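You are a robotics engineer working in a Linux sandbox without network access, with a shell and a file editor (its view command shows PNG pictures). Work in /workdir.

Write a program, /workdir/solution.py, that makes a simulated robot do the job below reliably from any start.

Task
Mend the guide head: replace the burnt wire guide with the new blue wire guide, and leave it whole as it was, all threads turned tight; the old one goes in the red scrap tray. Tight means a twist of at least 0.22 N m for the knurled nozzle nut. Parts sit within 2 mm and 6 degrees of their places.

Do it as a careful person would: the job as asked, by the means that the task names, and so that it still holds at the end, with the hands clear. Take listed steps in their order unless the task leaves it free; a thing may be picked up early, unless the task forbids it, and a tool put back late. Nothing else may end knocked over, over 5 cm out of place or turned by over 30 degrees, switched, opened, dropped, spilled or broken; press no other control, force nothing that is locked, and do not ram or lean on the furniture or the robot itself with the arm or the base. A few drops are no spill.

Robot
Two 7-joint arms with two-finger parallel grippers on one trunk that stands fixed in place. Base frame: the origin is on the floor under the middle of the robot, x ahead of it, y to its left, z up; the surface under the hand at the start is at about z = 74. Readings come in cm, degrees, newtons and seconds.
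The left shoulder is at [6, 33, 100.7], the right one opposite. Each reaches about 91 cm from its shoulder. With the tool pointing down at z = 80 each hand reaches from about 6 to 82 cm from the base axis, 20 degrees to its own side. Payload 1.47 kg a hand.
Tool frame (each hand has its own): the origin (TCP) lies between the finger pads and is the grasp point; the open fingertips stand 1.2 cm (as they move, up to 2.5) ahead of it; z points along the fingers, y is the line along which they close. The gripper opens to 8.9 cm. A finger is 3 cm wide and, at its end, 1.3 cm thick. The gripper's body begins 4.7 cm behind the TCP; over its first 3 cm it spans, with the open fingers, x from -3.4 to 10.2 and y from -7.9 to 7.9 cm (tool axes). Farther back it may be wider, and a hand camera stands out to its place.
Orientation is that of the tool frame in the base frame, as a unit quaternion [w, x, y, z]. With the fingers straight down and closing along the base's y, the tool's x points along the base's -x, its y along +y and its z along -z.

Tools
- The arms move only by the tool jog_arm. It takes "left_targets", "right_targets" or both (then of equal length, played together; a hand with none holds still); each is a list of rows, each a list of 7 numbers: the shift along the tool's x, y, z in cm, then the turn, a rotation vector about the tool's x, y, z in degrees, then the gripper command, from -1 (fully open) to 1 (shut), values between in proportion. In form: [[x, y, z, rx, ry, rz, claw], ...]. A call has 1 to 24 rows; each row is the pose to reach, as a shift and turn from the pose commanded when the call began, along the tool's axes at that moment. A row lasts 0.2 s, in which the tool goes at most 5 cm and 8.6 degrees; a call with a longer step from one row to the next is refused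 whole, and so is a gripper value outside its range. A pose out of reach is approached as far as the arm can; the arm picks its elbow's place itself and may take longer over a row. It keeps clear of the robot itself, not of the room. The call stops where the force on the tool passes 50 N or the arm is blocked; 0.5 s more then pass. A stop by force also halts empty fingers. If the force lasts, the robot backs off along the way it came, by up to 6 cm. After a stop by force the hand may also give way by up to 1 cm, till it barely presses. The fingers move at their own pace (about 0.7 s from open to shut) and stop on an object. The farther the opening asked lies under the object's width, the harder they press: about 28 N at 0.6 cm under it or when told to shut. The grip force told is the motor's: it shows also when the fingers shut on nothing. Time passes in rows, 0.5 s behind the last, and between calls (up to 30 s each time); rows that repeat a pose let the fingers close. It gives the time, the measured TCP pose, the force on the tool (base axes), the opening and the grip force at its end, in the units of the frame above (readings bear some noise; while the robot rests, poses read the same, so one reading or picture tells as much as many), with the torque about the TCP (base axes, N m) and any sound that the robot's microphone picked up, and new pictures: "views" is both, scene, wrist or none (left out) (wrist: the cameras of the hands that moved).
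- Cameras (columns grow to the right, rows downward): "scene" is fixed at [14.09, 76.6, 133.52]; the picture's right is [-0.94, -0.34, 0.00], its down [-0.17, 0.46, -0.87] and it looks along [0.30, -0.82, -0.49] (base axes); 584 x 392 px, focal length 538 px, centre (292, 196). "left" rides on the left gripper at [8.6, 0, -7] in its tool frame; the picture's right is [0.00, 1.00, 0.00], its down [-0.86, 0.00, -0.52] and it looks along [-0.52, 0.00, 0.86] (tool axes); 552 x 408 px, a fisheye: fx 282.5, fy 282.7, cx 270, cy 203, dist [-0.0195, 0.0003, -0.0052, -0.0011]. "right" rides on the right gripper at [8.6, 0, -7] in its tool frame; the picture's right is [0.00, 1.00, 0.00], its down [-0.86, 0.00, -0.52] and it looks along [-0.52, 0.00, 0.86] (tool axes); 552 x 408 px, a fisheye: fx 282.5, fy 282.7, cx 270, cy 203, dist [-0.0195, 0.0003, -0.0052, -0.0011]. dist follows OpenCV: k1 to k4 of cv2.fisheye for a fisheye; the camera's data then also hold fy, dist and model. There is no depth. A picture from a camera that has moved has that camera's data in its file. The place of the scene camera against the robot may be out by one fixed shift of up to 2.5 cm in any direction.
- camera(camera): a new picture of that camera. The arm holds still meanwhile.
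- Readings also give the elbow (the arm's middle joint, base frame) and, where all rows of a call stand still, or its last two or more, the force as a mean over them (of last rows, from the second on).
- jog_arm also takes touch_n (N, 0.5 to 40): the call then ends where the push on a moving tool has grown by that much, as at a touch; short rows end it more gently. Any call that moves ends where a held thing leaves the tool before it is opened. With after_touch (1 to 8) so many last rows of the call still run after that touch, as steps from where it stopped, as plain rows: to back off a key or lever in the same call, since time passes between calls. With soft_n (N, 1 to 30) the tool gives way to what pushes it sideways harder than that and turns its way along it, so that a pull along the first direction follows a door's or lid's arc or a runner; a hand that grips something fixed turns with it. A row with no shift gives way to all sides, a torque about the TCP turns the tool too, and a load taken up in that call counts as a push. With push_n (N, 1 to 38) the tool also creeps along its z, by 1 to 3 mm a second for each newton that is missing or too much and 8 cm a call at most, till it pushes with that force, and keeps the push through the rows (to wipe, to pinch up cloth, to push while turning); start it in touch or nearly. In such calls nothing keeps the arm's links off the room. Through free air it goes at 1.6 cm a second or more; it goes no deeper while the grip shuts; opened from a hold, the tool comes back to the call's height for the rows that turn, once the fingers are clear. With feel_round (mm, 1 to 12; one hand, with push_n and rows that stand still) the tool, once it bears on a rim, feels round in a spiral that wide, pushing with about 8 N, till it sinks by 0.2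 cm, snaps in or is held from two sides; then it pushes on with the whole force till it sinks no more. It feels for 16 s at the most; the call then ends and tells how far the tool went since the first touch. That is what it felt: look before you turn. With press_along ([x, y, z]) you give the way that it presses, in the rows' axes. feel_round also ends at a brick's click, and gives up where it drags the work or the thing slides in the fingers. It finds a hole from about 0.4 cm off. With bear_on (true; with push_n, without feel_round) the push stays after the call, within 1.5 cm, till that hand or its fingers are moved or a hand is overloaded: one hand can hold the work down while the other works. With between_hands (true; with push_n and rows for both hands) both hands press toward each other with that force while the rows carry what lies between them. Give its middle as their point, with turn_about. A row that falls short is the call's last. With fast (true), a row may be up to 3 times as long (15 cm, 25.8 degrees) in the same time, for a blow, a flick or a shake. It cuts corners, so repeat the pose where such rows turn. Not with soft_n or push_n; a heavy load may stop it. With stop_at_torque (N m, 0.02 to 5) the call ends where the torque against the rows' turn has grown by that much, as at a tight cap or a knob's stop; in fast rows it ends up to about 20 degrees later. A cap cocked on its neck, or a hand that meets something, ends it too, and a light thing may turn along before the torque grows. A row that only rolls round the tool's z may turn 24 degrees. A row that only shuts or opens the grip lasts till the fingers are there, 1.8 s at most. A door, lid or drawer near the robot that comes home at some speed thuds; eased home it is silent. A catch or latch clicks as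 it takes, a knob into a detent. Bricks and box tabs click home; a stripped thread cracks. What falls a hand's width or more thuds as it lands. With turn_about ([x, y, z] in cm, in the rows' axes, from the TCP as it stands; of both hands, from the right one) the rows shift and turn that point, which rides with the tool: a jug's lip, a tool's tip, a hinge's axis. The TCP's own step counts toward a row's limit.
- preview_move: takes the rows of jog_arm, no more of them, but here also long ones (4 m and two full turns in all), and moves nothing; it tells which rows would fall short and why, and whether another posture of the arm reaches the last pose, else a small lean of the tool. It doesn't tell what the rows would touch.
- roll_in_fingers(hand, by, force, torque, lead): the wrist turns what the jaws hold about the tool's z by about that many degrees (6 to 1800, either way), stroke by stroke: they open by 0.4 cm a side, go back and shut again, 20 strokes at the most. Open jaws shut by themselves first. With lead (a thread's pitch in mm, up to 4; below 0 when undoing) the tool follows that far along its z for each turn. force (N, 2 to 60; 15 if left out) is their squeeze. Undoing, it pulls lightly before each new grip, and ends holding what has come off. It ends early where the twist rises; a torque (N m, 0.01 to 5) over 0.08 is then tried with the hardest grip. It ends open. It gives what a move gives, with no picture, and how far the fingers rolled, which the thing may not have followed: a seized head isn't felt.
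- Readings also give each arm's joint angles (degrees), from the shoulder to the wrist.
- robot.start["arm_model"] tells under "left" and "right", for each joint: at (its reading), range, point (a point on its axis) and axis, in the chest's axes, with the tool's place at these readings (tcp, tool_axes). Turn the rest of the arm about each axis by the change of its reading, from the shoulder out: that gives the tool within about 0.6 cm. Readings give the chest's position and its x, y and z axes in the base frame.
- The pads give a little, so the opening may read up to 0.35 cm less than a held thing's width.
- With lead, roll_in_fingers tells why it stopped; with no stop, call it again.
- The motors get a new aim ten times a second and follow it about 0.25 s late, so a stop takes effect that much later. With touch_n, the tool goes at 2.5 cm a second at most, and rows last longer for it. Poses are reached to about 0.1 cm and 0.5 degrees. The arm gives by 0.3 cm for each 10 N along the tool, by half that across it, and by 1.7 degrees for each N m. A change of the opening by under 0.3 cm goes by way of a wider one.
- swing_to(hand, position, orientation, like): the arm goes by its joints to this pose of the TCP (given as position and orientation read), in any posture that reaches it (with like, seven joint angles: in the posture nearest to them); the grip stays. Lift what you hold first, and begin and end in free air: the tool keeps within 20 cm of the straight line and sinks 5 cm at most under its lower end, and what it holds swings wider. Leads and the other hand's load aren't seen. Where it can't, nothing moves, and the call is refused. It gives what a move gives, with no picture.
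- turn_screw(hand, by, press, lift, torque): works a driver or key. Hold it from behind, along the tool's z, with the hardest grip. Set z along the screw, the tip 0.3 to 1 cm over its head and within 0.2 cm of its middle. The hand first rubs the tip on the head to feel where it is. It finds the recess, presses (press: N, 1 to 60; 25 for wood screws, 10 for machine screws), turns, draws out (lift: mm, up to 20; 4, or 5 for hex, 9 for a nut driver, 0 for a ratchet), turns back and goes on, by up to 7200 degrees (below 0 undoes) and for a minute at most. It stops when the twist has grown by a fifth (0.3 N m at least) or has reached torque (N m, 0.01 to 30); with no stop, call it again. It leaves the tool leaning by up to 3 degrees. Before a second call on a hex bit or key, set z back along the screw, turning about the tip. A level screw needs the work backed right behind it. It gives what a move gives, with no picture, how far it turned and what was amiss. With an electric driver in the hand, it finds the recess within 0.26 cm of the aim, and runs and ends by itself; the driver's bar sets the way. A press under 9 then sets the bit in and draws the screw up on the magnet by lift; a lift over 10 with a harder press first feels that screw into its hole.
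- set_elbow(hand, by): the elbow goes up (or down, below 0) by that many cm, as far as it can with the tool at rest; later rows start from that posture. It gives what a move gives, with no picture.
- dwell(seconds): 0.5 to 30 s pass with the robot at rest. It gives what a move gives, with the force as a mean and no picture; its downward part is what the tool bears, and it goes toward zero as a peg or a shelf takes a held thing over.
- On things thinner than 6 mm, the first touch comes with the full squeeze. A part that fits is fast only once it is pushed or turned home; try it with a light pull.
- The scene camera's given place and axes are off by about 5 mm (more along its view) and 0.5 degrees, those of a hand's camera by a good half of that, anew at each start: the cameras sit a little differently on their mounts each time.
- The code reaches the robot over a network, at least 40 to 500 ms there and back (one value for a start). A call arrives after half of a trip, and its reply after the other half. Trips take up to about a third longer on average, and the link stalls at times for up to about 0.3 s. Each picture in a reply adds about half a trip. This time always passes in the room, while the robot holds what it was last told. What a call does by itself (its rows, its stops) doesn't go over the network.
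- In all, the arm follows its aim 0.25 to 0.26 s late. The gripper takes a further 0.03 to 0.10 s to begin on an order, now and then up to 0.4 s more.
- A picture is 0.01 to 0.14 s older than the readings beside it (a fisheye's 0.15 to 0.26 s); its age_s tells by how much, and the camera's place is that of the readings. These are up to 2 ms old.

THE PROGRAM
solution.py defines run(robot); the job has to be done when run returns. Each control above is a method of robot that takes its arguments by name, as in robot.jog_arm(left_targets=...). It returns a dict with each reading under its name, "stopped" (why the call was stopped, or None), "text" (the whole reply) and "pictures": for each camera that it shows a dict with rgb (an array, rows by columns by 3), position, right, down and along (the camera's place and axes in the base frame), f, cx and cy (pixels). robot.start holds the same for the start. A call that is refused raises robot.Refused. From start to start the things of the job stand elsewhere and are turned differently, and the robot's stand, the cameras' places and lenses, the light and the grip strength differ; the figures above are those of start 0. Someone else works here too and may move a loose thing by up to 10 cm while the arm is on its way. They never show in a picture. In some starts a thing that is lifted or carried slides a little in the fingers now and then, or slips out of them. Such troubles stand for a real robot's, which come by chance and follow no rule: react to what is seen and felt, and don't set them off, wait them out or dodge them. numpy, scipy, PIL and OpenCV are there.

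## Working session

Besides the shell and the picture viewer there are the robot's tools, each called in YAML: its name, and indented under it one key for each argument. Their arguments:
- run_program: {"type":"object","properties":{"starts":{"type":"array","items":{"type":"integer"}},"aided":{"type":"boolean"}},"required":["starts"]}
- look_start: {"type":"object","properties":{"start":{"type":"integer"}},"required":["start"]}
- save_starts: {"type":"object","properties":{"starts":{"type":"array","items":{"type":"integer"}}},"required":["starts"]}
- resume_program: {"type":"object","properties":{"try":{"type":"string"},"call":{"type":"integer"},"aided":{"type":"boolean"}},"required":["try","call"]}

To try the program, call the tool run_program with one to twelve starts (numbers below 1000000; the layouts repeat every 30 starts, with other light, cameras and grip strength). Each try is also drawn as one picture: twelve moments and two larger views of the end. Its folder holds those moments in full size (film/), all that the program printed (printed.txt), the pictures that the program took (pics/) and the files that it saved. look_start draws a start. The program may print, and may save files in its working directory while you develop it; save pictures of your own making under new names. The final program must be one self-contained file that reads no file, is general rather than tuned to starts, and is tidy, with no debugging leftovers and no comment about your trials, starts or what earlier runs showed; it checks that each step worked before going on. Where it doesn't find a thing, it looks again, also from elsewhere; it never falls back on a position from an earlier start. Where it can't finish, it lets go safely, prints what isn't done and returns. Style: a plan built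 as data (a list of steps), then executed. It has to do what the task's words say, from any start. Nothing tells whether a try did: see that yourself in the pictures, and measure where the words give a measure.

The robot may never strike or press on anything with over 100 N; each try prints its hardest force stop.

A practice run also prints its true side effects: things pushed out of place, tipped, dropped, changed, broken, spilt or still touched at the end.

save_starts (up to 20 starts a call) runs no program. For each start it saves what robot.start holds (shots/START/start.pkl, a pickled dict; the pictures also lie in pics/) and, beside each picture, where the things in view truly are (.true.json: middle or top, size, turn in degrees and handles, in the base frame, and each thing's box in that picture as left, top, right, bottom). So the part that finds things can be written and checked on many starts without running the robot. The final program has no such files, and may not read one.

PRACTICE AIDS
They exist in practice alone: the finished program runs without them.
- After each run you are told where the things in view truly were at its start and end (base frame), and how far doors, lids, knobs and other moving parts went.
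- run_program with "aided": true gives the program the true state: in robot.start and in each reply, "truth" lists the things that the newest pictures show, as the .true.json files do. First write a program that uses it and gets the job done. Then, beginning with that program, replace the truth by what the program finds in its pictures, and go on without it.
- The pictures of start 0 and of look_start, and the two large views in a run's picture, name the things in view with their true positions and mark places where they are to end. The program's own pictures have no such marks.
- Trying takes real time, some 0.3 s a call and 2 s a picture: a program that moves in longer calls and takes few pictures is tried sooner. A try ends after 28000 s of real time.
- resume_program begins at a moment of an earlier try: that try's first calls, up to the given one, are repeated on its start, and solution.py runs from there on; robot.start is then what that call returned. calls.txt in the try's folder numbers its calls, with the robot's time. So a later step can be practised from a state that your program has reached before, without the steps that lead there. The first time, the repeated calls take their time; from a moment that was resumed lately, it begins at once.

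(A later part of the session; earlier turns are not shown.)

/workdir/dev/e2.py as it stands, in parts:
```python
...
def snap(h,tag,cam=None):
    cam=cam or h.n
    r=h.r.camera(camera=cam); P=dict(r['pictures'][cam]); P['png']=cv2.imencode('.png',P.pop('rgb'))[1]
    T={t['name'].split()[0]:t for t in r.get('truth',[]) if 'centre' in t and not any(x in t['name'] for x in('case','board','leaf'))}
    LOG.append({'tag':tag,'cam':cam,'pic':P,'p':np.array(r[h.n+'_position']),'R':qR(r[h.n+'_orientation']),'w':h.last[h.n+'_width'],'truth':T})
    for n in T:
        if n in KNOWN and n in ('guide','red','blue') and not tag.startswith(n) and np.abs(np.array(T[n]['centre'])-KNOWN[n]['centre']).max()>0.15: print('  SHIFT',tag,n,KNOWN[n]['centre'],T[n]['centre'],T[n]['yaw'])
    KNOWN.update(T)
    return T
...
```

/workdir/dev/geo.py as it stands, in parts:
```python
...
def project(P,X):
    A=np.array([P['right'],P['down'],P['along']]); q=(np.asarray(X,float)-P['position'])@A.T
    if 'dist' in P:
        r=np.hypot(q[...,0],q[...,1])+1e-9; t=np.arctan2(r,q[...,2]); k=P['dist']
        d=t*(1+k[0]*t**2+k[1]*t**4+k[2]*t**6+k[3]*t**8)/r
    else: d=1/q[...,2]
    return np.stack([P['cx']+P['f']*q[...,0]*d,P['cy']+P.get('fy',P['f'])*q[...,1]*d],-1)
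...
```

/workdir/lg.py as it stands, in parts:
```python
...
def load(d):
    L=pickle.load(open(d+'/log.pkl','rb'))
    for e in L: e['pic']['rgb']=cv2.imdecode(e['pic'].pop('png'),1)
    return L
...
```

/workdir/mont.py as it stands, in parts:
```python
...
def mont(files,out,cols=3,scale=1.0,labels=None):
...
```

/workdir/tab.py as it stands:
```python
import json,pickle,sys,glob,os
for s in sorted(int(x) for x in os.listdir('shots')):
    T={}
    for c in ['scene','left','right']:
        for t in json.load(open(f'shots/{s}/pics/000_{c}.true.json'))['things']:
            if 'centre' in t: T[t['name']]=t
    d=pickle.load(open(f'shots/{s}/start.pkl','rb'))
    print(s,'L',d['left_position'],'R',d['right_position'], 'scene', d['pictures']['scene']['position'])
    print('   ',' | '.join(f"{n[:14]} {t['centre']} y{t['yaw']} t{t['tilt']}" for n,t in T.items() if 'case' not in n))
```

```bash
cd /workdir && cat dev/geo.py && cat t3.py && cat lg.py mont.py
```

```text
import numpy as np, cv2
from scipy.spatial.transform import Rotation as Rot
def project(P,X):
    A=np.array([P['right'],P['down'],P['along']]); q=(np.asarray(X,float)-P['position'])@A.T
    if 'dist' in P:
        r=np.hypot(q[...,0],q[...,1])+1e-9; t=np.arctan2(r,q[...,2]); k=P['dist']
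        d=t*(1+k[0]*t**2+k[1]*t**4+k[2]*t**6+k[3]*t**8)/r
    else: d=1/q[...,2]
    return np.stack([P['cx']+P['f']*q[...,0]*d,P['cy']+P.get('fy',P['f'])*q[...,1]*d],-1)
def rect(P,c,z,half,res):
    g=np.arange(-half,half+1e-6,res); X,Y=np.meshgrid(c[0]+g,c[1]+g)
    uv=project(P,np.stack([X,Y,np.full_like(X,z)],-1)).astype(np.float32)
    return cv2.remap(P['rgb'],uv[...,0],uv[...,1],cv2.INTER_CUBIC)
def template(steps,res,blur=0.05):
    n=int(round(steps[-1][0]/res)); g=np.arange(-n-6,n+7)*res; r=np.hypot(*np.meshgrid(g,g))
    t=np.full(r.shape,float(steps[-1][1]))
    for rad,v in steps[::-1][1:]: t+=(v-t)*np.clip((rad-r)/res+0.5,0,1)
    t=cv2.GaussianBlur(t,(0,0),blur/res)[6:-6,6:-6].astype(np.float32)
    return t,(r[6:-6,6:-6]<=steps[-1][0]).astype(np.float32)
def spot(P,X,steps,search,res=0.03):
    t,m=template(steps,res); half=(t.shape[0]//2+int(search/res))*res
    im=rect(P,X,X[2],half,res).astype(np.float32).mean(2)
    s=np.nan_to_num(cv2.matchTemplate(im,t,cv2.TM_CCOEFF_NORMED,mask=m),posinf=0,neginf=0)
    i,j=np.unravel_index(s[1:-1,1:-1].argmax(),(s.shape[0]-2,s.shape[1]-2)); i+=1;j+=1
    dx=0.5*(s[i,j-1]-s[i,j+1])/(s[i,j-1]-2*s[i,j]+s[i,j+1]); dy=0.5*(s[i-1,j]-s[i+1,j])/(s[i-1,j]-2*s[i,j]+s[i+1,j])
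    c=(s.shape[0]-1)/2
    Y=np.array(X)+[(j+dx-c)*res,(i+dy-c)*res,0]
    return project(P,Y),s[i,j]
def corrected(P,d):
    A=np.array([P['right'],P['down'],P['along']]).T; Q=dict(P); Q['position']=P['position']+A@d[:3]
    B=A@Rot.from_rotvec(d[3:6],degrees=True).as_matrix(); Q['right'],Q['down'],Q['along']=B.T
    return Q
import sys; sys.path.insert(0,'dev')
from geo import *; from lg import *
from scipy.optimize import least_squares
np.set_printoptions(precision=3,suppress=True,linewidth=200)
ST={'s':[(0.2,0),(0.46,1),(0.68,0.1)],'h':[(0.27,0),(0.5,1)],'o':[(0.3,0),(0.52,1)]}
def feats(g):
    F=[('s',np.array([a*g[0],b*g[1],g[2]])) for a in(-1,1) for b in(-1,1)]+[('h',np.array([a*g[3],b*g[4],g[5]])) for a in(-1,1) for b in(-1,1)]+[('o',np.array([0,0,g[6]]))]
    return F
g=np.array([4.0,5.5,76.3,2.1,2.6,81.2,86.7])
runs=[[e for e in load(f'runs/010_start{s}') if e['cam']!='scene' and e['tag'] in('survey','cal0','cal1','cal2','cal3','cal4')] for s in(1,2,4,5,9,12)]
D=np.zeros((6,9))
for it,search in enumerate((0.9,0.5,0.3)):
    obs=[]
    for k,L in enumerate(runs):
        c=np.array(L[0]['truth']['guide']['centre'])*[1,1,0]
        for e in L:
            P=corrected(e['pic'],D[k])
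            for i,(kind,X) in enumerate(feats(g)):
                uv,sc=spot(P,c+X+D[k,6:],ST[kind],search)
                if sc>0.7: obs.append((k,e,i,uv,sc,c))
    def res(x):
        F=feats(x[:7]); D=x[7:].reshape(6,9)
        return np.concatenate([project(corrected(e['pic'],D[k]),c+F[i][1]+D[k,6:])-uv for k,e,i,uv,sc,c in obs]+[D[:,6:].ravel()*3,[(x[6]-86.7)*100]])
    r=least_squares(res,np.r_[g,D.ravel()],loss='soft_l1',f_scale=0.4); g=r.x[:7]; D=r.x[7:].reshape(6,9)
    R=r.fun[:2*len(obs)].reshape(-1,2); print(len(obs),g,np.median(np.hypot(*R.T)),np.percentile(np.hypot(*R.T),[75,90,97]))
print(D)
for kind,ii in(('s',range(4)),('h',range(4,8)),('o',[8])):
    m=np.array([o[2] in ii for o in obs]); print(kind,m.sum(),np.percentile(np.hypot(*R[m].T),[50,90]),np.percentile([o[4] for o in obs if o[2] in ii],[10,50,90]))
for t in ('survey','cal0','cal1','cal2','cal3','cal4'):
    m=np.array([o[1]['tag']==t for o in obs]); print(t,m.sum(),R[m].mean(0),R[m].std(0))
def fit(name,fn,n,prior):
    out=[];rr=[]
    for k in range(6):
        O=[o for o in obs if o[0]==k]; F=feats(g)
        def res(x): return np.concatenate([project(fn(e,x),c+F[i][1]+x[6:9])-uv for _,e,i,uv,sc,c in O]+[x[6:9]*0.3,x[9:]*prior])
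        r=least_squares(res,np.r_[D[k],np.zeros(n)],loss='soft_l1',f_scale=0.4); out.append(r.x); rr.append(r.fun[:2*len(O)].reshape(-1,2))
    print(name,[round(float(np.median(np.hypot(*r.T))),3) for r in rr]); print(np.array(out)[:,6:] if n<8 else '')
def f1(e,x):
    Q=corrected(e['pic'],x); Q['f']=Q['f']+x[9]; Q['fy']=Q['fy']+x[9]; Q['cx']=Q['cx']+x[10]; Q['cy']=Q['cy']+x[11]; return Q
fit('intr',f1,3,0.05)
def f2(e,x):
    Q=corrected(e['pic'],x); R=Rot.from_rotvec([x[9],x[10],x[11]],degrees=True).as_matrix()
    for k in('right','down','along'): Q[k]=R@Q[k]
    return Q
fit('baserot',f2,3,0.05)
def f3(e,x):
    Q=corrected(e['pic'],x); i=['survey','cal0','cal1','cal2','cal3','cal4'].index(e['tag']); Q['position']=Q['position']+x[9+3*i:12+3*i]; return Q
fit('perview',f3,18,2)
for e in runs[1]:
    M=np.array([e['pic'][k] for k in('right','down','along')]).T; A0=Rot.from_rotvec([-24.4,-24.4,87.6],degrees=True).as_matrix()
    print(e['tag'],Rot.from_matrix(M@(e['R']@A0).T).as_rotvec(degrees=True))
import pickle,sys,numpy as np,cv2
from PIL import Image
from mont import mont
def load(d):
    L=pickle.load(open(d+'/log.pkl','rb'))
    for e in L: e['pic']['rgb']=cv2.imdecode(e['pic'].pop('png'),1)
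    return L
if __name__=='__main__':
    L=load(sys.argv[1]); idx=eval(sys.argv[2]); 
    for i in idx:
        e=L[i]; print(i,e['tag'],e['p'],e['w'],{k:(v['centre'],v['tilt']) for k,v in e['truth'].items() if k in sys.argv[3].split(',')})
    if len(sys.argv)>4: mont([Image.fromarray(L[i]['pic']['rgb']) for i in idx],'/tmp/m1.png',4,0.8,[f"{i} {L[i]['tag']}" for i in idx])
import sys
from PIL import Image, ImageDraw
def mont(files,out,cols=3,scale=1.0,labels=None):
    ims=[Image.open(f).convert('RGB') if isinstance(f,str) else f for f in files]
    w=int(max(i.width for i in ims)*scale);h=int(max(i.height for i in ims)*scale)
    rows=(len(ims)+cols-1)//cols
    M=Image.new('RGB',(w*cols,h*rows))
    for k,i in enumerate(ims):
        j=i.resize((int(i.width*scale),int(i.height*scale)),Image.LANCZOS)
        ImageDraw.Draw(j).text((4,4),labels[k] if labels else (files[k][-30:] if isinstance(files[k],str) else str(k)),fill=(255,255,0))
        M.paste(j,((k%cols)*w,(k//cols)*h))
    M.save(out)
if __name__=='__main__':
    mont(sys.argv[4:],sys.argv[1],int(sys.argv[2]),float(sys.argv[3]))
```

```bash
cd /workdir && sed -i "s/'p':np.array(r\[h.n+'_position'\]),'R':qR(r\[h.n+'_orientation'\])/'p':h.p,'R':h.R/" dev/e2.py && cat dev/lib0.py dev/e2.py > solution.py && python3 tab.py | head -40; ls runs
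```

```text
0 L [34.94, 30.35, 110.98] R [38.78, -5.48, 106.06] scene [ 14.09  76.6  133.52]
    blue wire guid [41.0, 16.8, 76.4] y-138.0 t0 | jet nozzle [33.0, 13.0, 85.3] y-90.0 t0 | knurled nozzle [33.0, 13.0, 83.3] y-90.0 t0 | red scrap tray [53.7, -1.5, 76.0] y-2.0 t9 | guide head [33.0, 13.0, 78.9] y-90.0 t0 | guide kit boar [37.0, 13.0, 75.4] y-90.0 t0
1 L [41.22, 21.08, 105.75] R [36.54, -14.12, 108.14] scene [ -7.35 -24.05 155.23]
    blue wire guid [51.5, -5.4, 76.4] y108.0 t0 | jet nozzle [33.0, 8.0, 85.3] y-90.0 t0 | knurled nozzle [33.0, 8.0, 83.3] y-90.0 t0 | guide head [33.0, 8.0, 78.9] y-90.0 t0 | red scrap tray [34.2, -5.9, 76.2] y75.0 t0 | guide kit boar [37.0, 8.0, 75.4] y-90.0 t0 | guide head lea [69.7, 17.8, 87.3] y-97.0 t0
2 L [43.11, 16.82, 105.64] R [43.77, -24.63, 109.08] scene [  3.78 -39.93 159.64]
    blue wire guid [50.4, -3.7, 76.4] y100.0 t0 | jet nozzle [33.0, 3.0, 85.3] y-90.0 t0 | knurled nozzle [33.0, 3.0, 83.3] y-90.0 t0 | guide head [33.0, 3.0, 78.9] y-90.0 t0 | guide kit boar [37.0, 3.0, 75.4] y-90.0 t0 | guide head lea [69.2, 8.3, 87.3] y-90.0 t0 | red scrap tray [31.0, -14.0, 76.2] y-90.0 t0
3 L [36.09, 15.21, 115.16] R [36.65, -13.76, 114.82] scene [ 86.16 -52.14 157.04]
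    blue wire guid [68.6, 3.1, 76.4] y-23.0 t0 | jet nozzle [67.2, -6.4, 85.3] y-45.0 t0 | knurled nozzle [67.2, -6.4, 83.3] y-45.0 t0
4 L [39.03, 24.86, 110.0] R [36.01, -15.4, 110.93] scene [ 23.36  13.06 170.33]
    blue wire guid [47.8, -1.1, 76.4] y-76.0 t0 | jet nozzle [38.0, 8.0, 85.3] y-90.0 t0 | knurled nozzle [38.0, 8.0, 83.3] y-90.0 t0 | guide head [38.0, 8.0, 78.9] y-90.0 t0 | guide kit boar [42.0, 8.0, 75.4] y-90.0 t0 | red scrap tray [57.9, -6.8, 76.1] y-120.0 t9
5 L [35.73, 15.99, 113.09] R [37.48, -11.4, 109.31] scene [ 21.   -13.53 172.06]
    blue wire guid [45.5, 8.2, 76.4] y-2.0 t0 | jet nozzle [33.0, 8.0, 85.3] y-90.0 t0 | knurled nozzle [33.0, 8.0, 83.3] y-90.0 t0 | red scrap tray [42.6, -14.9, 76.2] y-127.0 t0 | guide head [33.0, 8.0, 78.9] y-90.0 t0 | guide kit boar [37.0, 8.0, 75.4] y-90.0 t0 | guide head lea [69.0, 20.0, 87.3] y-84.0 t0
6 L [36.71, 13.59, 112.78] R [37.3, -11.89, 113.6] scene [ 21.49 -66.33 184.27]
    blue wire guid [53.1, -0.9, 76.4] y-175.0 t0 | jet nozzle [38.0, 3.0, 85.3] y-90.0 t0 | knurled nozzle [38.0, 3.0, 83.3] y-90.0 t0 | guide head [38.0, 3.0, 78.9] y-90.0 t0 | red scrap tray [36.5, -10.6, 76.2] y-86.0 t0 | guide kit boar [42.0, 3.0, 75.4] y-90.0 t0
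7 L [38.4, 25.85, 108.4] R [38.2, -8.57, 107.25] scene [ 35.73 -46.99 141.01]
    blue wire guid [58.8, -2.9, 76.4] y-172.0 t0 | jet nozzle [43.0, 13.0, 85.3] y-90.0 t0 | knurled nozzle [43.0, 13.0, 83.3] y-90.0 t0 | red scrap tray [44.9, -1.6, 76.2] y-132.0 t0 | guide head [43.0, 13.0, 78.9] y-90.0 t0 | guide kit boar [47.0, 13.0, 75.4] y-90.0 t0
8 L [38.54, 25.61, 110.77] R [37.26, -12.06, 107.15] scene [ 25.94 -47.58 148.27]
    blue wire guid [43.5, 8.2, 76.4] y17.0 t0 | jet nozzle [33.0, 8.0, 85.3] y-90.0 t0 | knurled nozzle [33.0, 8.0, 83.3] y-90.0 t0 | red scrap tray [34.8, -8.7, 76.2] y30.0 t0 | guide head [33.0, 8.0, 78.9] y-90.0 t0 | guide kit boar [37.0, 8.0, 75.4] y-90.0 t0
9 L [41.88, 19.77, 107.53] R [36.26, -14.72, 109.17] scene [ 18.13  -2.2  171.04]
    blue wire guid [34.3, -8.3, 76.4] y178.0 t0 | jet nozzle [33.0, 8.0, 85.3] y-90.0 t0 | knurled nozzle [33.0, 8.0, 83.3] y-90.0 t0 | guide head [33.0, 8.0, 78.9] y-90.0 t0 | guide kit boar [37.0, 8.0, 75.4] y-90.0 t0 | red scrap tray [53.1, -4.6, 76.1] y108.0 t9 | guide head lea [75.6, 4.2, 87.3] y-91.0 t0
10 L [34.98, 17.58, 114.71] R [36.87, -13.28, 112.83] scene [ 19.63  56.   153.48]
    blue wire guid [38.4, -5.8, 76.4] y-107.0 t0 | jet nozzle [33.0, 8.0, 85.3] y-90.0 t0 | knurled nozzle [33.0, 8.0, 83.3] y-90.0 t0 | red scrap tray [31.0, -9.0, 76.2] y-90.0 t0 | guide head [33.0, 8.0, 78.9] y-90.0 t0 | guide kit boar [37.0, 8.0, 75.4] y-90.0 t0
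11 L [34.45, 18.59, 114.36] R [42.92, -17.31, 107.72] scene [ -3.42 -29.4  153.6 ]
    blue wire guid [47.0, -10.8, 76.4] y-144.0 t0 | jet nozzle [33.0, 8.0, 85.3] y-90.0 t0 | knurled nozzle [33.0, 8.0, 83.3] y-90.0 t0 | red scrap tray [34.4, -9.0, 76.2] y168.0 t0 | guide head [33.0, 8.0, 78.9] y-90.0 t0 | guide head lea [68.4, -1.7, 87.3] y-96.0 t0 | guide kit boar [37.0, 8.0, 75.4] y-90.0 t0
12 L [33.82, 19.79, 114.06] R [38.55, -6.93, 113.32] scene [ 21.19  70.97 136.47]
    blue wire guid [38.2, 2.6, 76.4] y140.0 t0 | jet nozzle [33.0, 13.0, 85.3] y-90.0 t0 | knurled nozzle [33.0, 13.0, 83.3] y-90.0 t0 | guide head [33.0, 13.0, 78.9] y-90.0 t0 | red scrap tray [41.6, -7.8, 76.2] y159.0 t0 | guide kit boar [37.0, 13.0, 75.4] y-90.0 t0
13 L [42.83, 17.56, 106.42] R [42.35, -25.02, 105.83] scene [ -5.56 -43.14 153.12]
    blue wire guid [49.1, -10.3, 76.4] y-102.0 t0 | jet nozzle [33.0, 3.0, 85.3] y-90.0 t0 | knurled nozzle [33.0, 3.0, 83.3] y-90.0 t0 | guide head [33.0, 3.0, 78.9] y-90.0 t0 | red scrap tray [31.0, -14.0, 76.2] y-90.0 t0 | guide kit boar [37.0, 3.0, 75.4] y-90.0 t0 | guide head lea [73.1, 2.1, 87.3] y-94.0 t0
14 L [35.35, 16.84, 111.08] R [35.94, -15.6, 112.17] scene [ 18.35  55.61 142.43]
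    blue wire guid [45.8, 5.8, 76.4] y-39.0 t0 | jet nozzle [38.0, 8.0, 85.3] y-90.0 t0 | knurled nozzle [38.0, 8.0, 83.3] y-90.0 t0 | guide head [38.0, 8.0, 78.9] y-90.0 t0 | red scrap tray [46.6, -15.6, 76.2] y-145.0 t0 | guide kit boar [42.0, 8.0, 75.4] y-90.0 t0
15 L [36.1, 15.19, 110.46] R [37.47, -11.41, 110.37] scene [ 17.56  68.61 144.31]
    blue wire guid [38.3, -13.0, 76.4] y5.0 t0 | jet nozzle [33.0, 8.0, 85.3] y-90.0 t0 | knurled nozzle [33.0, 8.0, 83.3] y-90.0 t0 | guide head [33.0, 8.0, 78.9] y-90.0 t0 | red scrap tray [34.8, -4.8, 76.2] y-175.0 t0 | guide kit boar [37.0, 8.0, 75.4] y-90.0 t0 | guide head lea [70.8, 15.1, 87.3] y-92.0 t0
16 L [39.37, 36.09, 108.91] R [46.27, -1.22, 111.1] scene [ 10.46  90.14 171.99]
    blue wire guid [37.4, 22.5, 76.4] y-109.0 t0 | jet nozzle [38.0, 13.0, 85.3] y-90.0 t0 | knurled nozzle [38.0, 13.0, 83.3] y-90.0 t0 | red scrap tray [37.9, -1.6, 76.2] y45.0 t0 | guide head [38.0, 13.0, 78.9] y-90.0 t0 | guide kit boar [42.0, 13.0, 75.4] y-90.0 t0
17 L [44.32, 13.41, 105.89] R [39.17, -24.6, 108.53] scene [  7.8   70.09 120.84]
    blue wire guid [41.1, 2.0, 76.4] y40.0 t0 | jet nozzle [33.0, -2.0, 85.3] y-90.0 t0 | knurled nozzle [33.0, -2.0, 83.3] y-90.0 t0 | red scrap tray [40.0, -22.6, 76.2] y-40.0 t0 | guide head lea [68.6, 11.7, 87.3] y-83.0 t0 | guide head [33.0, -2.0, 78.9] y-90.0 t0 | guide kit boar [37.0, -2.0, 75.4] y-90.0 t0
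18 L [39.47, 43.7, 110.73] R [39.1, 2.29, 111.71] scene [-12.75 -27.85 138.49]
    blue wire guid [24.9, 15.7, 76.4] y64.0 t0 | jet nozzle [33.0, 18.0, 85.3] y-90.0 t0 | knurled nozzle [33.0, 18.0, 83.3] y-90.0 t0 | guide head [33.0, 18.0, 78.9] y-90.0 t0 | red scrap tray [47.0, 17.1, 76.2] y-89.0 t0 | guide kit boar [37.0, 18.0, 75.4] y-90.0 t0
19 L [36.32, 14.61, 110.45] R [41.46, -20.56, 107.42] scene [  3.36  86.38 151.9 ]
    blue wire guid [45.9, -17.1, 76.4] y167.0 t0 | jet nozzle [38.0, 3.0, 85.3] y-90.0 t0 | knurled nozzle [38.0, 3.0, 83.3] y-90.0 t0 | red scrap tray [36.0, -14.0, 76.2] y-90.0 t0 | guide head [38.0, 3.0, 78.9] y-90.0 t0 | guide kit boar [42.0, 3.0, 75.4] y-90.0 t0 | guide head lea [74.0, -2.1, 87.3] y-89.0 t0
002_start1
004_start0
005_start0
006_start0
007_start0
008_start0
009_start1
009_start12
009_start2
009_start4
009_start5
009_start9
010_start1
010_start12
010_start2
010_start4
010_start5
010_start9
011_start0
012_start0
013_start10
013_start11
013_start13
013_start14
013_start15
013_start17
013_start19
013_start22
013_start26
013_start27
013_start28
013_start8Exception ignored on flushing sys.stdout:
BrokenPipeError: [Errno 32] Broken pipe
```

View /workdir/start0/pics/000_right.png

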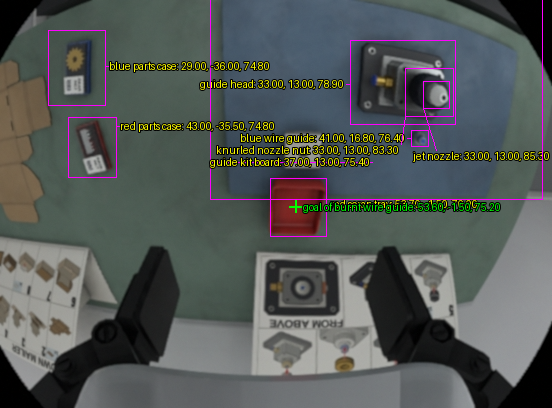

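run_program:
  starts: [6]
  aided: true

```text
start 6: the program ran to its end; ended at 363 s after 251 calls; force stops 0; side effects: guide nut is still touched; picture: runs/014_start6/film.png
truly, at the start (base frame, cm): blue wire guide middle [53.1, -0.9, 76.4], turned -175.0 degrees; jet nozzle middle [38.0, 3.0, 85.3], turned -90.0 degrees; knurled nozzle nut middle [38.0, 3.0, 83.3], turned -90.0 degrees; red scrap tray top [36.5, -10.6, 75.4], turned -86.0 degrees; guide head middle [38.0, 3.0, 78.9], turned -90.0 degrees; red scrap tray middle [36.5, -10.6, 76.2], turned -86.0 degrees; guide kit board middle [42.0, 3.0, 75.4], turned -90.0 degrees
truly, at the end (base frame, cm): blue wire guide middle [38.0, 3.0, 82.8], turned -174.0 degrees; jet nozzle middle [38.0, 3.0, 85.3], turned -90.0 degrees; knurled nozzle nut middle [38.0, 3.0, 83.7], turned 30.0 degrees; burnt wire guide middle [36.4, -10.7, 76.8], turned -90.0 degrees; red scrap tray top [36.5, -10.6, 75.4], turned -86.0 degrees; guide head middle [38.0, 3.0, 78.9], turned -90.0 degrees; guide kit board middle [42.0, 3.0, 75.4], turned -90.0 degrees; red scrap tray middle [36.5, -10.6, 76.2], turned -86.0 degrees; guide head leaflet middle [74.7, 1.0, 87.3], turned -79.0 degrees
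```

```bash
cd /workdir && cat runs/014_start6/out.txt | cut -c1-220
```

```text
pick knurled 5.0
strokes 5
pick jet 113.8
pick retaining 146.8
pick burnt 179.9
pick blue 216.2
  seat blue [-0.03 -0.02 -0.  ]
pick retaining 254.8
  seat retaining [0.01 0.02 0.02]
pick jet 290.7
  seat jet [ 0.06  0.06 -0.  ]
pick knurled 328.2
  seat knurled [-0.04 -0.03  0.41]
```

run_program:
  starts: [7,8,10,11,13,14,15,16]
  aided: true

```text
start 7: the program ran to its end; ended at 152 s after 127 calls; force stops 0; side effects: guide worn was dropped, not set down; picture: runs/015_start7/film.png
truly, at the start (base frame, cm): blue wire guide middle [58.8, -2.9, 76.4], turned -172.0 degrees; jet nozzle middle [43.0, 13.0, 85.3], turned -90.0 degrees; knurled nozzle nut middle [43.0, 13.0, 83.3], turned -90.0 degrees; red scrap tray top [44.9, -1.6, 75.4], turned -132.0 degrees; red scrap tray middle [44.9, -1.6, 76.2], turned -132.0 degrees; guide head middle [43.0, 13.0, 78.9], turned -90.0 degrees; guide kit board middle [47.0, 13.0, 75.4], turned -90.0 degrees; blue parts case middle [39.0, -36.0, 74.8], turned -8.0 degrees; red parts case middle [53.0, -35.5, 74.8], turned 7.0 degrees
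truly, at the end (base frame, cm): blue wire guide middle [58.8, -2.9, 76.4], turned -172.0 degrees; retaining ring middle [36.1, 32.9, 75.5], turned -90.0 degrees; jet nozzle middle [45.1, 28.1, 76.4], turned -121.0 degrees; knurled nozzle nut middle [39.2, 29.3, 76.3], turned 30.0 degrees; burnt wire guide middle [42.4, 27.3, 76.0], turned 5.0 degrees; red scrap tray top [44.9, -1.6, 75.4], turned -132.0 degrees; guide head middle [43.0, 13.0, 78.9], turned -90.0 degrees; guide kit board middle [47.0, 13.0, 75.4], turned -90.0 degrees; red scrap tray middle [44.9, -1.6, 76.2], turned -132.0 degrees; guide head leaflet middle [79.5, 22.2, 87.3], turned -74.0 degrees

start 8: the program ran to its end; ended at 291 s after 261 calls; force stops 0; side effects: guide nut is still touched; picture: runs/015_start8/film.png
truly, at the start (base frame, cm): blue wire guide middle [43.5, 8.2, 76.4], turned 17.0 degrees; jet nozzle middle [33.0, 8.0, 85.3], turned -90.0 degrees; knurled nozzle nut middle [33.0, 8.0, 83.3], turned -90.0 degrees; red scrap tray top [34.8, -8.7, 75.4], turned 30.0 degrees; red scrap tray middle [34.8, -8.7, 76.2], turned 30.0 degrees; guide head middle [33.0, 8.0, 78.9], turned -90.0 degrees; guide kit board middle [37.0, 8.0, 75.4], turned -90.0 degrees; red parts case middle [43.0, -40.5, 74.8], turned 7.0 degrees; blue parts case middle [29.0, -41.0, 74.8], turned -8.0 degrees
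truly, at the end (base frame, cm): blue wire guide middle [33.0, 8.1, 82.8], turned 42.0 degrees; jet nozzle middle [33.0, 8.0, 85.3], turned -89.0 degrees; knurled nozzle nut middle [33.0, 8.1, 83.9], turned 30.0 degrees; burnt wire guide middle [34.7, -8.8, 76.8], turned -91.0 degrees; red scrap tray top [34.8, -8.7, 75.4], turned 30.0 degrees; guide head middle [33.0, 8.0, 78.9], turned -90.0 degrees; guide kit board middle [37.0, 8.0, 75.4], turned -90.0 degrees; red scrap tray middle [34.8, -8.7, 76.2], turned 30.0 degrees; guide head leaflet middle [70.6, 7.8, 87.3], turned -87.0 degrees
truly, parts that move: brown mailer left inner wall turns from 90 (shut) to 0 (open) degrees: 0 at the start, 0 to 0 on the way, 0 at the end

start 10: the program ran to its end; ended at 314 s after 252 calls; force stops 0; side effects: guide nut is still touched; picture: runs/015_start10/film.png
truly, at the start (base frame, cm): blue wire guide middle [38.4, -5.8, 76.4], turned -107.0 degrees; jet nozzle middle [33.0, 8.0, 85.3], turned -90.0 degrees; knurled nozzle nut middle [33.0, 8.0, 83.3], turned -90.0 degrees; red scrap tray top [31.0, -9.0, 75.4], turned -90.0 degrees; red scrap tray middle [31.0, -9.0, 76.2], turned -90.0 degrees; guide head middle [33.0, 8.0, 78.9], turned -90.0 degrees; guide kit board middle [37.0, 8.0, 75.4], turned -90.0 degrees
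truly, at the end (base frame, cm): blue wire guide middle [33.0, 8.0, 82.8], turned -107.0 degrees; jet nozzle middle [33.0, 8.0, 85.3], turned -89.0 degrees; knurled nozzle nut middle [33.0, 8.0, 83.7], turned 31.0 degrees; burnt wire guide middle [31.0, -9.0, 76.8], turned -90.0 degrees; red scrap tray top [31.0, -9.0, 75.4], turned -90.0 degrees; guide head middle [33.0, 8.0, 78.9], turned -90.0 degrees; guide kit board middle [37.0, 8.0, 75.4], turned -90.0 degrees; red scrap tray middle [31.0, -9.0, 76.2], turned -90.0 degrees; guide head leaflet middle [71.7, 11.7, 87.3], turned -84.0 degrees
truly, parts that move: brown mailer left inner wall turns from 90 (shut) to 0 (open) degrees: 0 at the start, 0 to 0 on the way, 0 at the end

start 11: the program ran to its end; ended at 296 s after 257 calls; force stops 1, the hardest at 50 N; side effects: guide nut is still touched; picture: runs/015_start11/film.png
truly, at the start (base frame, cm): blue wire guide middle [47.0, -10.8, 76.4], turned -144.0 degrees; jet nozzle middle [33.0, 8.0, 85.3], turned -90.0 degrees; knurled nozzle nut middle [33.0, 8.0, 83.3], turned -90.0 degrees; red scrap tray top [34.4, -9.0, 75.4], turned 168.0 degrees; red scrap tray middle [34.4, -9.0, 76.2], turned 168.0 degrees; guide head middle [33.0, 8.0, 78.9], turned -90.0 degrees; guide head leaflet middle [68.4, -1.7, 87.3], turned -96.0 degrees; red parts case middle [43.0, -40.5, 74.8], turned 7.0 degrees; guide kit board middle [37.0, 8.0, 75.4], turned -90.0 degrees; blue parts case middle [29.0, -41.0, 74.8], turned -8.0 degrees
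truly, at the end (base frame, cm): blue wire guide middle [33.0, 8.0, 82.8], turned -138.0 degrees; jet nozzle middle [33.0, 8.0, 85.3], turned -88.0 degrees; knurled nozzle nut middle [33.0, 8.0, 83.7], turned 31.0 degrees; burnt wire guide middle [34.4, -9.0, 76.8], turned -90.0 degrees; red scrap tray top [34.4, -9.0, 75.4], turned 168.0 degrees; guide head middle [33.0, 8.0, 78.9], turned -90.0 degrees; guide kit board middle [37.0, 8.0, 75.4], turned -90.0 degrees; red scrap tray middle [34.4, -9.0, 76.2], turned 168.0 degrees; guide head leaflet middle [68.4, -1.7, 87.3], turned -96.0 degrees
truly, parts that move: brown mailer left inner wall turns from 90 (shut) to 0 (open) degrees: 0 at the start, 0 to 0 on the way, 0 at the end

start 13: the program ran to its end; ended at 279 s after 252 calls; force stops 0; side effects: guide nut is still touched; picture: runs/015_start13/film.png
truly, at the start (base frame, cm): blue wire guide middle [49.1, -10.3, 76.4], turned -102.0 degrees; jet nozzle middle [33.0, 3.0, 85.3], turned -90.0 degrees; knurled nozzle nut middle [33.0, 3.0, 83.3], turned -90.0 degrees; red scrap tray top [31.0, -14.0, 75.4], turned -90.0 degrees; guide head middle [33.0, 3.0, 78.9], turned -90.0 degrees; red scrap tray middle [31.0, -14.0, 76.2], turned -90.0 degrees; guide kit board middle [37.0, 3.0, 75.4], turned -90.0 degrees; red parts case middle [43.0, -45.5, 74.8], turned 7.0 degrees; blue parts case middle [29.0, -46.0, 74.8], turned -8.0 degrees; guide head leaflet middle [73.1, 2.1, 87.3], turned -94.0 degrees
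truly, at the end (base frame, cm): blue wire guide middle [33.0, 3.0, 82.8], turned -101.0 degrees; jet nozzle middle [33.0, 3.0, 85.3], turned -91.0 degrees; knurled nozzle nut middle [33.0, 3.0, 83.7], turned 31.0 degrees; burnt wire guide middle [31.0, -14.0, 76.8], turned -91.0 degrees; red scrap tray top [31.0, -14.0, 75.4], turned -90.0 degrees; guide head middle [33.0, 3.0, 78.9], turned -90.0 degrees; guide kit board middle [37.0, 3.0, 75.4], turned -90.0 degrees; red scrap tray middle [31.0, -14.0, 76.2], turned -90.0 degrees; guide head leaflet middle [73.1, 2.1, 87.3], turned -94.0 degrees
truly, parts that move: brown mailer left inner wall turns from 90 (shut) to 0 (open) degrees: 0 at the start, 0 to 0 on the way, 0 at the end

start 14: the program ran to its end; ended at 306 s after 253 calls; force stops 0; side effects: guide nut is still touched; picture: runs/015_start14/film.png
truly, at the start (base frame, cm): blue wire guide middle [45.8, 5.8, 76.4], turned -39.0 degrees; jet nozzle middle [38.0, 8.0, 85.3], turned -90.0 degrees; knurled nozzle nut middle [38.0, 8.0, 83.3], turned -90.0 degrees; red scrap tray top [46.6, -15.6, 75.4], turned -145.0 degrees; guide head middle [38.0, 8.0, 78.9], turned -90.0 degrees; red scrap tray middle [46.6, -15.6, 76.2], turned -145.0 degrees; guide kit board middle [42.0, 8.0, 75.4], turned -90.0 degrees
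truly, at the end (base frame, cm): blue wire guide middle [38.0, 8.0, 82.8], turned -39.0 degrees; jet nozzle middle [38.0, 8.0, 85.3], turned -90.0 degrees; knurled nozzle nut middle [38.0, 8.0, 83.7], turned 31.0 degrees; burnt wire guide middle [46.6, -15.5, 76.8], turned -90.0 degrees; red scrap tray top [46.6, -15.6, 75.4], turned -145.0 degrees; guide head middle [38.0, 8.0, 78.9], turned -90.0 degrees; guide kit board middle [42.0, 8.0, 75.4], turned -90.0 degrees; red scrap tray middle [46.6, -15.6, 76.2], turned -145.0 degrees; guide head leaflet middle [72.7, 4.0, 87.3], turned -88.0 degrees
truly, parts that move: brown mailer left inner wall turns from 90 (shut) to 0 (open) degrees: 0 at the start, 0 to 0 on the way, 0 at the end; brown mailer left wall top turns from 90 (shut) to 0 (open) degrees: 0 at the start, 0 to 0 on the way, 0 at the end; brown mailer left outer wall turns from 90 (shut) to 0 (open) degrees: -0 at the start, -0 to -0 on the way, -0 at the end; brown mailer left back ear turns from 90 (shut) to 0 (open) degrees: 0 at the start, 0 to 0 on the way, 0 at the end

start 15: the program ran to its end; ended at 214 s after 190 calls; force stops 0; side effects: none; picture: runs/015_start15/film.png
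truly, at the start (base frame, cm): blue wire guide middle [38.3, -13.0, 76.4], turned 5.0 degrees; jet nozzle middle [33.0, 8.0, 85.3], turned -90.0 degrees; knurled nozzle nut middle [33.0, 8.0, 83.3], turned -90.0 degrees; red scrap tray top [34.8, -4.8, 75.4], turned -175.0 degrees; guide head middle [33.0, 8.0, 78.9], turned -90.0 degrees; red scrap tray middle [34.8, -4.8, 76.2], turned -175.0 degrees; guide kit board middle [37.0, 8.0, 75.4], turned -90.0 degrees; guide head leaflet middle [70.8, 15.1, 87.3], turned -92.0 degrees
truly, at the end (base frame, cm): blue wire guide middle [33.0, 8.0, 82.8], turned 15.0 degrees; retaining ring middle [30.0, 18.5, 75.5], turned -69.0 degrees; jet nozzle middle [34.9, 21.9, 76.4], turned -90.0 degrees; knurled nozzle nut middle [26.9, 20.9, 76.3], turned 30.0 degrees; burnt wire guide middle [34.8, -4.7, 76.8], turned -90.0 degrees; red scrap tray top [34.8, -4.8, 75.4], turned -175.0 degrees; guide head middle [33.0, 8.0, 78.9], turned -90.0 degrees; guide kit board middle [37.0, 8.0, 75.4], turned -90.0 degrees; red scrap tray middle [34.8, -4.8, 76.2], turned -175.0 degrees; guide head leaflet middle [70.8, 15.1, 87.3], turned -92.0 degrees
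truly, parts that move: brown mailer left inner wall turns from 90 (shut) to 0 (open) degrees: 0 at the start, 0 to 0 on the way, 0 at the end; brown mailer left wall top turns from 90 (shut) to 0 (open) degrees: 0 at the start, 0 to 0 on the way, 0 at the end

start 16: the program ran to its end; ended at 372 s after 251 calls; force stops 0; side effects: guide nut is still touched; picture: runs/015_start16/film.png
truly, at the start (base frame, cm): blue wire guide middle [37.4, 22.5, 76.4], turned -109.0 degrees; jet nozzle middle [38.0, 13.0, 85.3], turned -90.0 degrees; knurled nozzle nut middle [38.0, 13.0, 83.3], turned -90.0 degrees; red scrap tray top [37.9, -1.6, 75.4], turned 45.0 degrees; red scrap tray middle [37.9, -1.6, 76.2], turned 45.0 degrees; guide head middle [38.0, 13.0, 78.9], turned -90.0 degrees; guide kit board middle [42.0, 13.0, 75.4], turned -90.0 degrees
truly, at the end (base frame, cm): blue wire guide middle [38.0, 13.0, 82.8], turned -94.0 degrees; jet nozzle middle [38.0, 13.0, 85.3], turned -91.0 degrees; knurled nozzle nut middle [38.0, 13.0, 83.7], turned 30.0 degrees; burnt wire guide middle [38.0, -1.5, 76.8], turned -90.0 degrees; red scrap tray top [37.9, -1.6, 75.4], turned 45.0 degrees; guide head middle [38.0, 13.0, 78.9], turned -90.0 degrees; guide kit board middle [42.0, 13.0, 75.4], turned -90.0 degrees; red scrap tray middle [37.9, -1.6, 76.2], turned 45.0 degrees; guide head leaflet middle [78.0, 15.8, 87.3], turned -86.0 degrees
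```

```bash
cd /workdir && for s in 7 8 10 11 13 14 15 16; do echo == $s; grep -v '^pick\|^strokes' runs/015_start$s/out.txt | cut -c1-260; done
```

```text
== 7
   knurled lift in hand [0.02 0.02 0.45] tilt 0 w 4.43
   knurled up in hand [0.03 0.06 0.44] tilt 0 w 4.43
   knurled carried in hand [-0.04 -0.05  0.47] tilt 0 w 4.43
   knurled low in hand [-0.01  0.04  0.38] tilt 0 w 4.43
STOP t 107.1 p [44.79, 25.87, 91.85] err [-0.21 -1.13 -0.15] rv [-0.1 -0.1 -0.2] F [0.8, 0.0, 0.2] T [-0.01, -0.01, 0.02] w 2.4 g 27.5 J7 -123.1 stop 
     ['right hand out of reach, approached as far as the arm can: row 4 (row 4: the arm is stretched; short by 1.1 cm and 0.0 degrees)']
STOP t 115.2 p [44.8, 26.95, 87.75] err [-0.19 -0.22 -5.25] rv [ 0.  -0.1 -0.2] F [-0.5, -0.5, 0.8] T [0.03, -0.01, 0.03] w 4.48 g 0.1 J7 -122.2 stop 
     ['right hand out of reach, approached as far as the arm can: row 2 (row 2: the arm is stretched; short by 2.0 cm and 0.0 degrees)']
STOP t 128.8 p [36.68, 30.47, 91.9] err [ 0.68 -2.53 -0.1 ] rv [ 0.  -0.1 -0.1] F [-0.5, 0.0, -1.2] T [0.0, -0.02, 0.0] w 3.22 g 27.8 J7 -114.8 stop 
     ['right hand out of reach, approached as far as the arm can: row 6 (row 6: the arm is stretched; short by 2.8 cm and 0.0 degrees)']
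STOP t 136.0 p [36.14, 32.87, 82.02] err [ 0.07 -0.03 -0.69] rv [ 0.5 -0.2 -0.1] F [-0.2, -1.4, -0.3] T [-0.03, 0.01, -0.01] w 4.49 g 0.1 J7 -114.0 stop 
     ['right hand out of reach, approached as far as the arm can: row 2 (row 2: the arm is stretched; short by 0.9 cm and 0.0 degrees)']
STOP t 137.4 p [36.02, 32.61, 84.31] err [-0.12 -0.26 -8.69] rv [ 0.3 -0.1 -0.1] F [0.6, 0.2, -0.2] T [0.0, -0.02, -0.05] w 3.23 g 0.1 J7 -114.0 stop 
     ['right hand out of reach, approached as far as the arm can: row 1 (row 1: the arm is stretched; short by 1.3 cm and 0.0 degrees)']
   burnt up in hand [0.26 2.75 4.94] tilt 89 w 0.65
LOST burnt up [43.01 13.   92.05] {'name': 'burnt wire guide', 'centre': [42.4, 27.3, 76.0], 'size': [2.0, 2.0, 2.9], 'yaw': 5.0, 'tilt': 77, 'foot_top_z': [74.5, 77.5]}
== 8
  seat blue [ 0.06 -0.04  0.06]
  seat retaining [ 0.02 -0.14  1.05]
feel t 239.6 p [33.03, 7.88, 85.44] err [0. 0. 0.] rv [0.5 0.  1.3] F [-0.3, 0.5, 8.8] T [-0.15, 0.04, 0.0] w 3.2 g 28.2 J7 -123.3 stop 
     ['the right tool went since the first touch: [-0.07, -0.05, -0.04]']
  seat retaining [-0.02 -0.13 -0.09]
  seat jet [ 0.03 -0.09  0.02]
  seat knurled [0.02 0.01 0.34]
== 10
  seat blue [ 0.02 -0.04  0.06]
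  seat retaining [-0.04  0.02  0.04]
  seat jet [-0.02  0.06 -0.  ]
  seat knurled [ 0.03 -0.01  0.43]
== 11
STOP t 95.5 p [27.19, 21.36, 79.98] err [0. 0. 0.] rv [ 0.1  0.  -0.1] F [0.5, -0.9, 1.9] T [-0.01, 0.01, -0.01] w 0.0 g 21.5 J7 -126.9 stop stopped in row 5 (right hand): the force on the tool passed its limit 
     ['stops so far: 1, the hardest at 50 N']
   knurled low in hand [-0.01  0.03  2.28] tilt 0 w 0.0
  seat blue [ 0.04 -0.01 -0.03]
  seat retaining [ 0.08  0.03 -0.04]
  seat jet [-0.05  0.04 -0.02]
  seat knurled [0.03 0.04 0.47]
== 13
  seat blue [0.04 0.02 0.05]
  seat retaining [ 0.07  0.02 -0.  ]
  seat jet [ 0.1 -0.  -0. ]
  seat knurled [-0.05 -0.02  0.38]
== 14
  seat blue [-0.02  0.    0.02]
  seat retaining [ 0.01  0.05 -0.03]
  seat jet [ 0.12  0.08 -0.05]
  seat knurled [ 0.05 -0.01  0.37]
== 15
   knurled carried in hand [-0.03 -0.04  0.38] tilt 1 w 4.41
   knurled low in hand [ 0.01 -0.02  0.33] tilt 1 w 4.41
  seat blue [-0.    0.01 -0.01]
   retaining carried in hand [ 2.98 10.55 14.41] tilt 0 w 0.0
LOST retaining carried [33.08  8.03 92.1 ] {'name': 'retaining ring', 'centre': [30.0, 18.5, 75.5], 'size': [3.2, 3.2, 1.1], 'yaw': -69.0, 'tilt': 0, 'foot_top_z': [75.0, 76.1]}
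== 16
   knurled carried in hand [-0.06 -0.03  0.41] tilt 0 w 4.46
   knurled low in hand [-0.01  0.05  0.33] tilt 0 w 4.46
  seat blue [-0.01  0.01  1.17]
feel t 253.9 p [37.94, 12.9, 85.91] err [0. 0. 0.] rv [ 1.1 -0.7  0.5] F [-0.9, -0.4, 0.4] T [-0.02, 0.04, -0.01] w 1.3 g 28.3 J7 -150.0 stop stopped in row 2 (right hand): it sank and bears again, or is held fro
     ['the right tool went since the first touch: [-0.06, -0.14, 0.03]']
  seat blue [-0.07 -0.11  0.06]
STOP t 261.0 p [31.17, 32.49, 92.96] err [ 0.17 -0.61 -0.04] rv [-0.2 -0.3  0.1] F [-1.0, 0.0, -0.2] T [-0.02, -0.01, -0.01] w 4.48 g 0.1 J7 -118.1 stop 
     ['right hand out of reach, approached as far as the arm can: row 6 (row 6: the arm is stretched; short by 0.6 cm and 0.0 degrees)']
  seat retaining [-0.01 -0.   -0.02]
  seat jet [0.08 0.04 0.3 ]
feel t 333.0 p [38.03, 12.77, 86.92] err [0. 0. 0.] rv [ 1.4 -0.3  0.1] F [0.2, 2.1, 0.2] T [0.05, 0.02, -0.02] w 2.42 g 27.8 J7 -145.6 stop stopped in row 2 (right hand): it sank and bears again, or is held fro
     ['the right tool went since the first touch: [-0.12, -0.28, 0.03]']
  seat jet [-0.06 -0.24  0.05]
  seat knurled [0.04 0.06 0.37]
```

```bash
cd /workdir && python3 lg.py runs/015_start7 "range(len(L)-8,len(L))" burnt x; grep -n "" runs/015_start7/calls.txt | tail -12 | cut -c1-250
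```

```text
29 burnt_far [42.78 12.98 92.79] 3.23 {'burnt': ([43.0, 13.0, 82.8], 0)}
30 burnt_near [43.05 12.96 89.86] 3.23 {'burnt': ([43.0, 13.0, 82.8], 0)}
31 burnt_at [43.11 12.92 86.15] 3.23 {'burnt': ([43.0, 13.0, 82.8], 0)}
32 burnt_grip [43.01 12.99 85.91] 1.29 {'burnt': ([43.0, 13.0, 82.8], 0)}
33 burnt_lift [43.02 12.88 88.42] 1.29 {'burnt': ([43.0, 12.9, 85.4], 0)}
34 burnt_up [43.04 13.   92.12] 0.65 {'burnt': ([42.8, 15.8, 84.1], 89)}
35 lost [43.01 13.   92.05] 0.0 {'burnt': ([42.4, 27.3, 76.0], 77)}
36 lost [43.01 13.   92.05] 0.0 {'burnt': ([42.4, 27.3, 76.0], 77)}
116:116 143.2 s camera
117:117 144.2 s jog_arm
118:118 145.2 s jog_arm
119:119 146.2 s jog_arm
120:120 146.3 s camera
121:121 148.3 s jog_arm
122:122 148.4 s camera
123:123 149.4 s jog_arm
124:124 149.5 s camera
125:125 152.2 s dwell
126:126 152.2 s camera
127:127 152.4 s camera
```

View /tmp/m1.png

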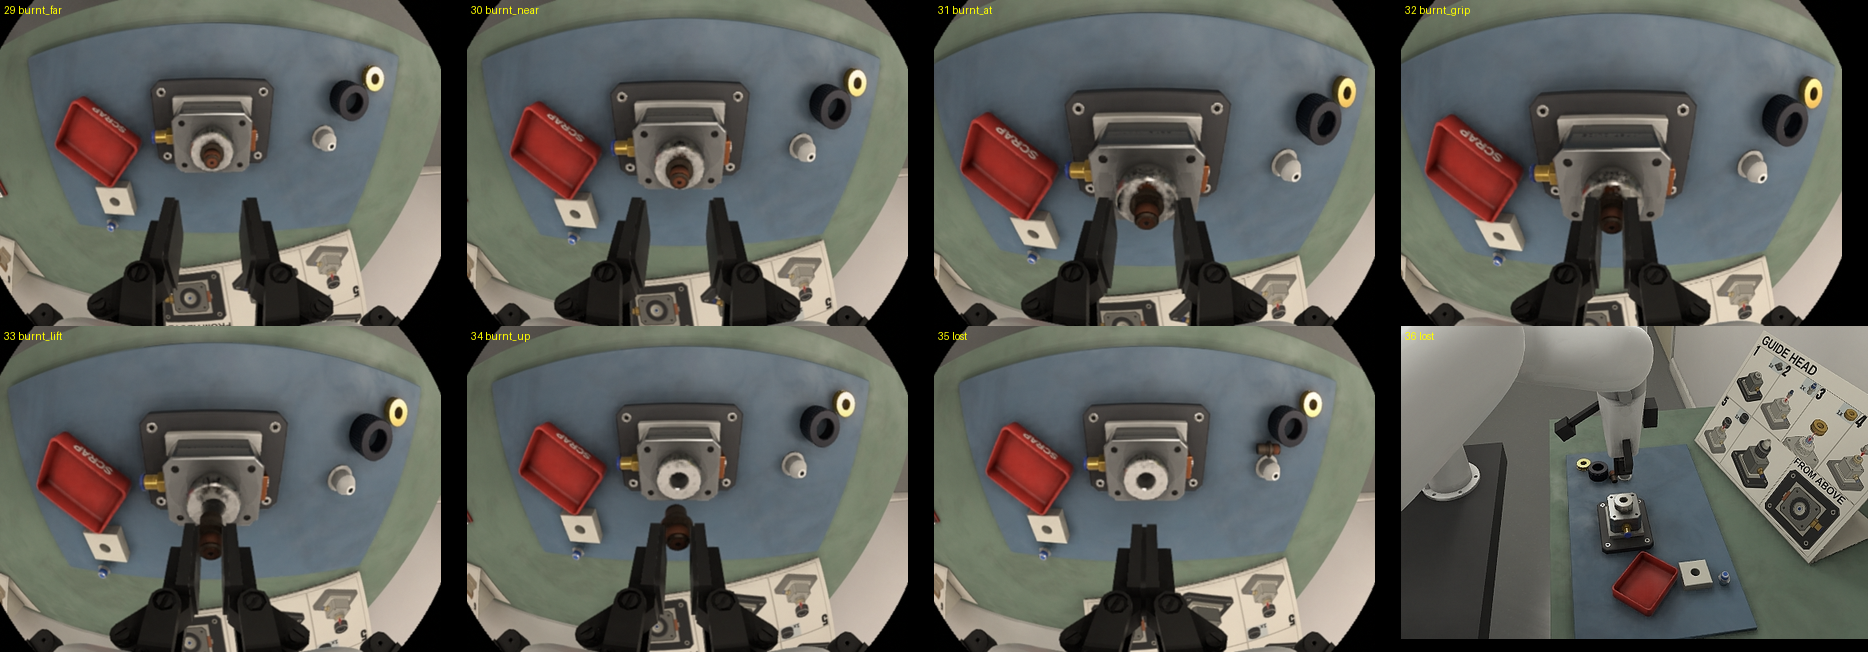

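```bash
cd /workdir && cat > cr.py <<'E'
import sys; sys.path.insert(0,'dev')
from geo import *; from lg import *
def crop(e,n,half=3.0,size=300):
    c=np.array(e['truth'][n]['centre']); P=e['pic']; uv=project(P,c); d=np.linalg.norm(c-P['position']); s=size/(2*half*P['f']/d)
    M=np.array([[s,0,size/2-s*uv[0]],[0,s,size/2-s*uv[1]]]); return Image.fromarray(cv2.warpAffine(P['rgb'],M,(size,size),flags=cv2.INTER_CUBIC))
if __name__=='__main__':
    L=load(sys.argv[1]); ims=[];lab=[]
    for n,tags in (('knurled',['near','at','grip','carried']),('jet',['near','at','grip','carried']),('retaining',['near','at','grip','carried']),('blue',['near','at','grip','carried','above','seated'])):
        for t in tags:
            e=[e for e in L if e['tag']==n+'_'+t][-1]; ims.append(crop(e,n,3.2 if n=='knurled' else 2.5)); lab.append(e['tag'])
    mont(ims,'/tmp/m1.png',6,1,lab)
E
python3 cr.py runs/014_start6
```

```text
(no output)
```

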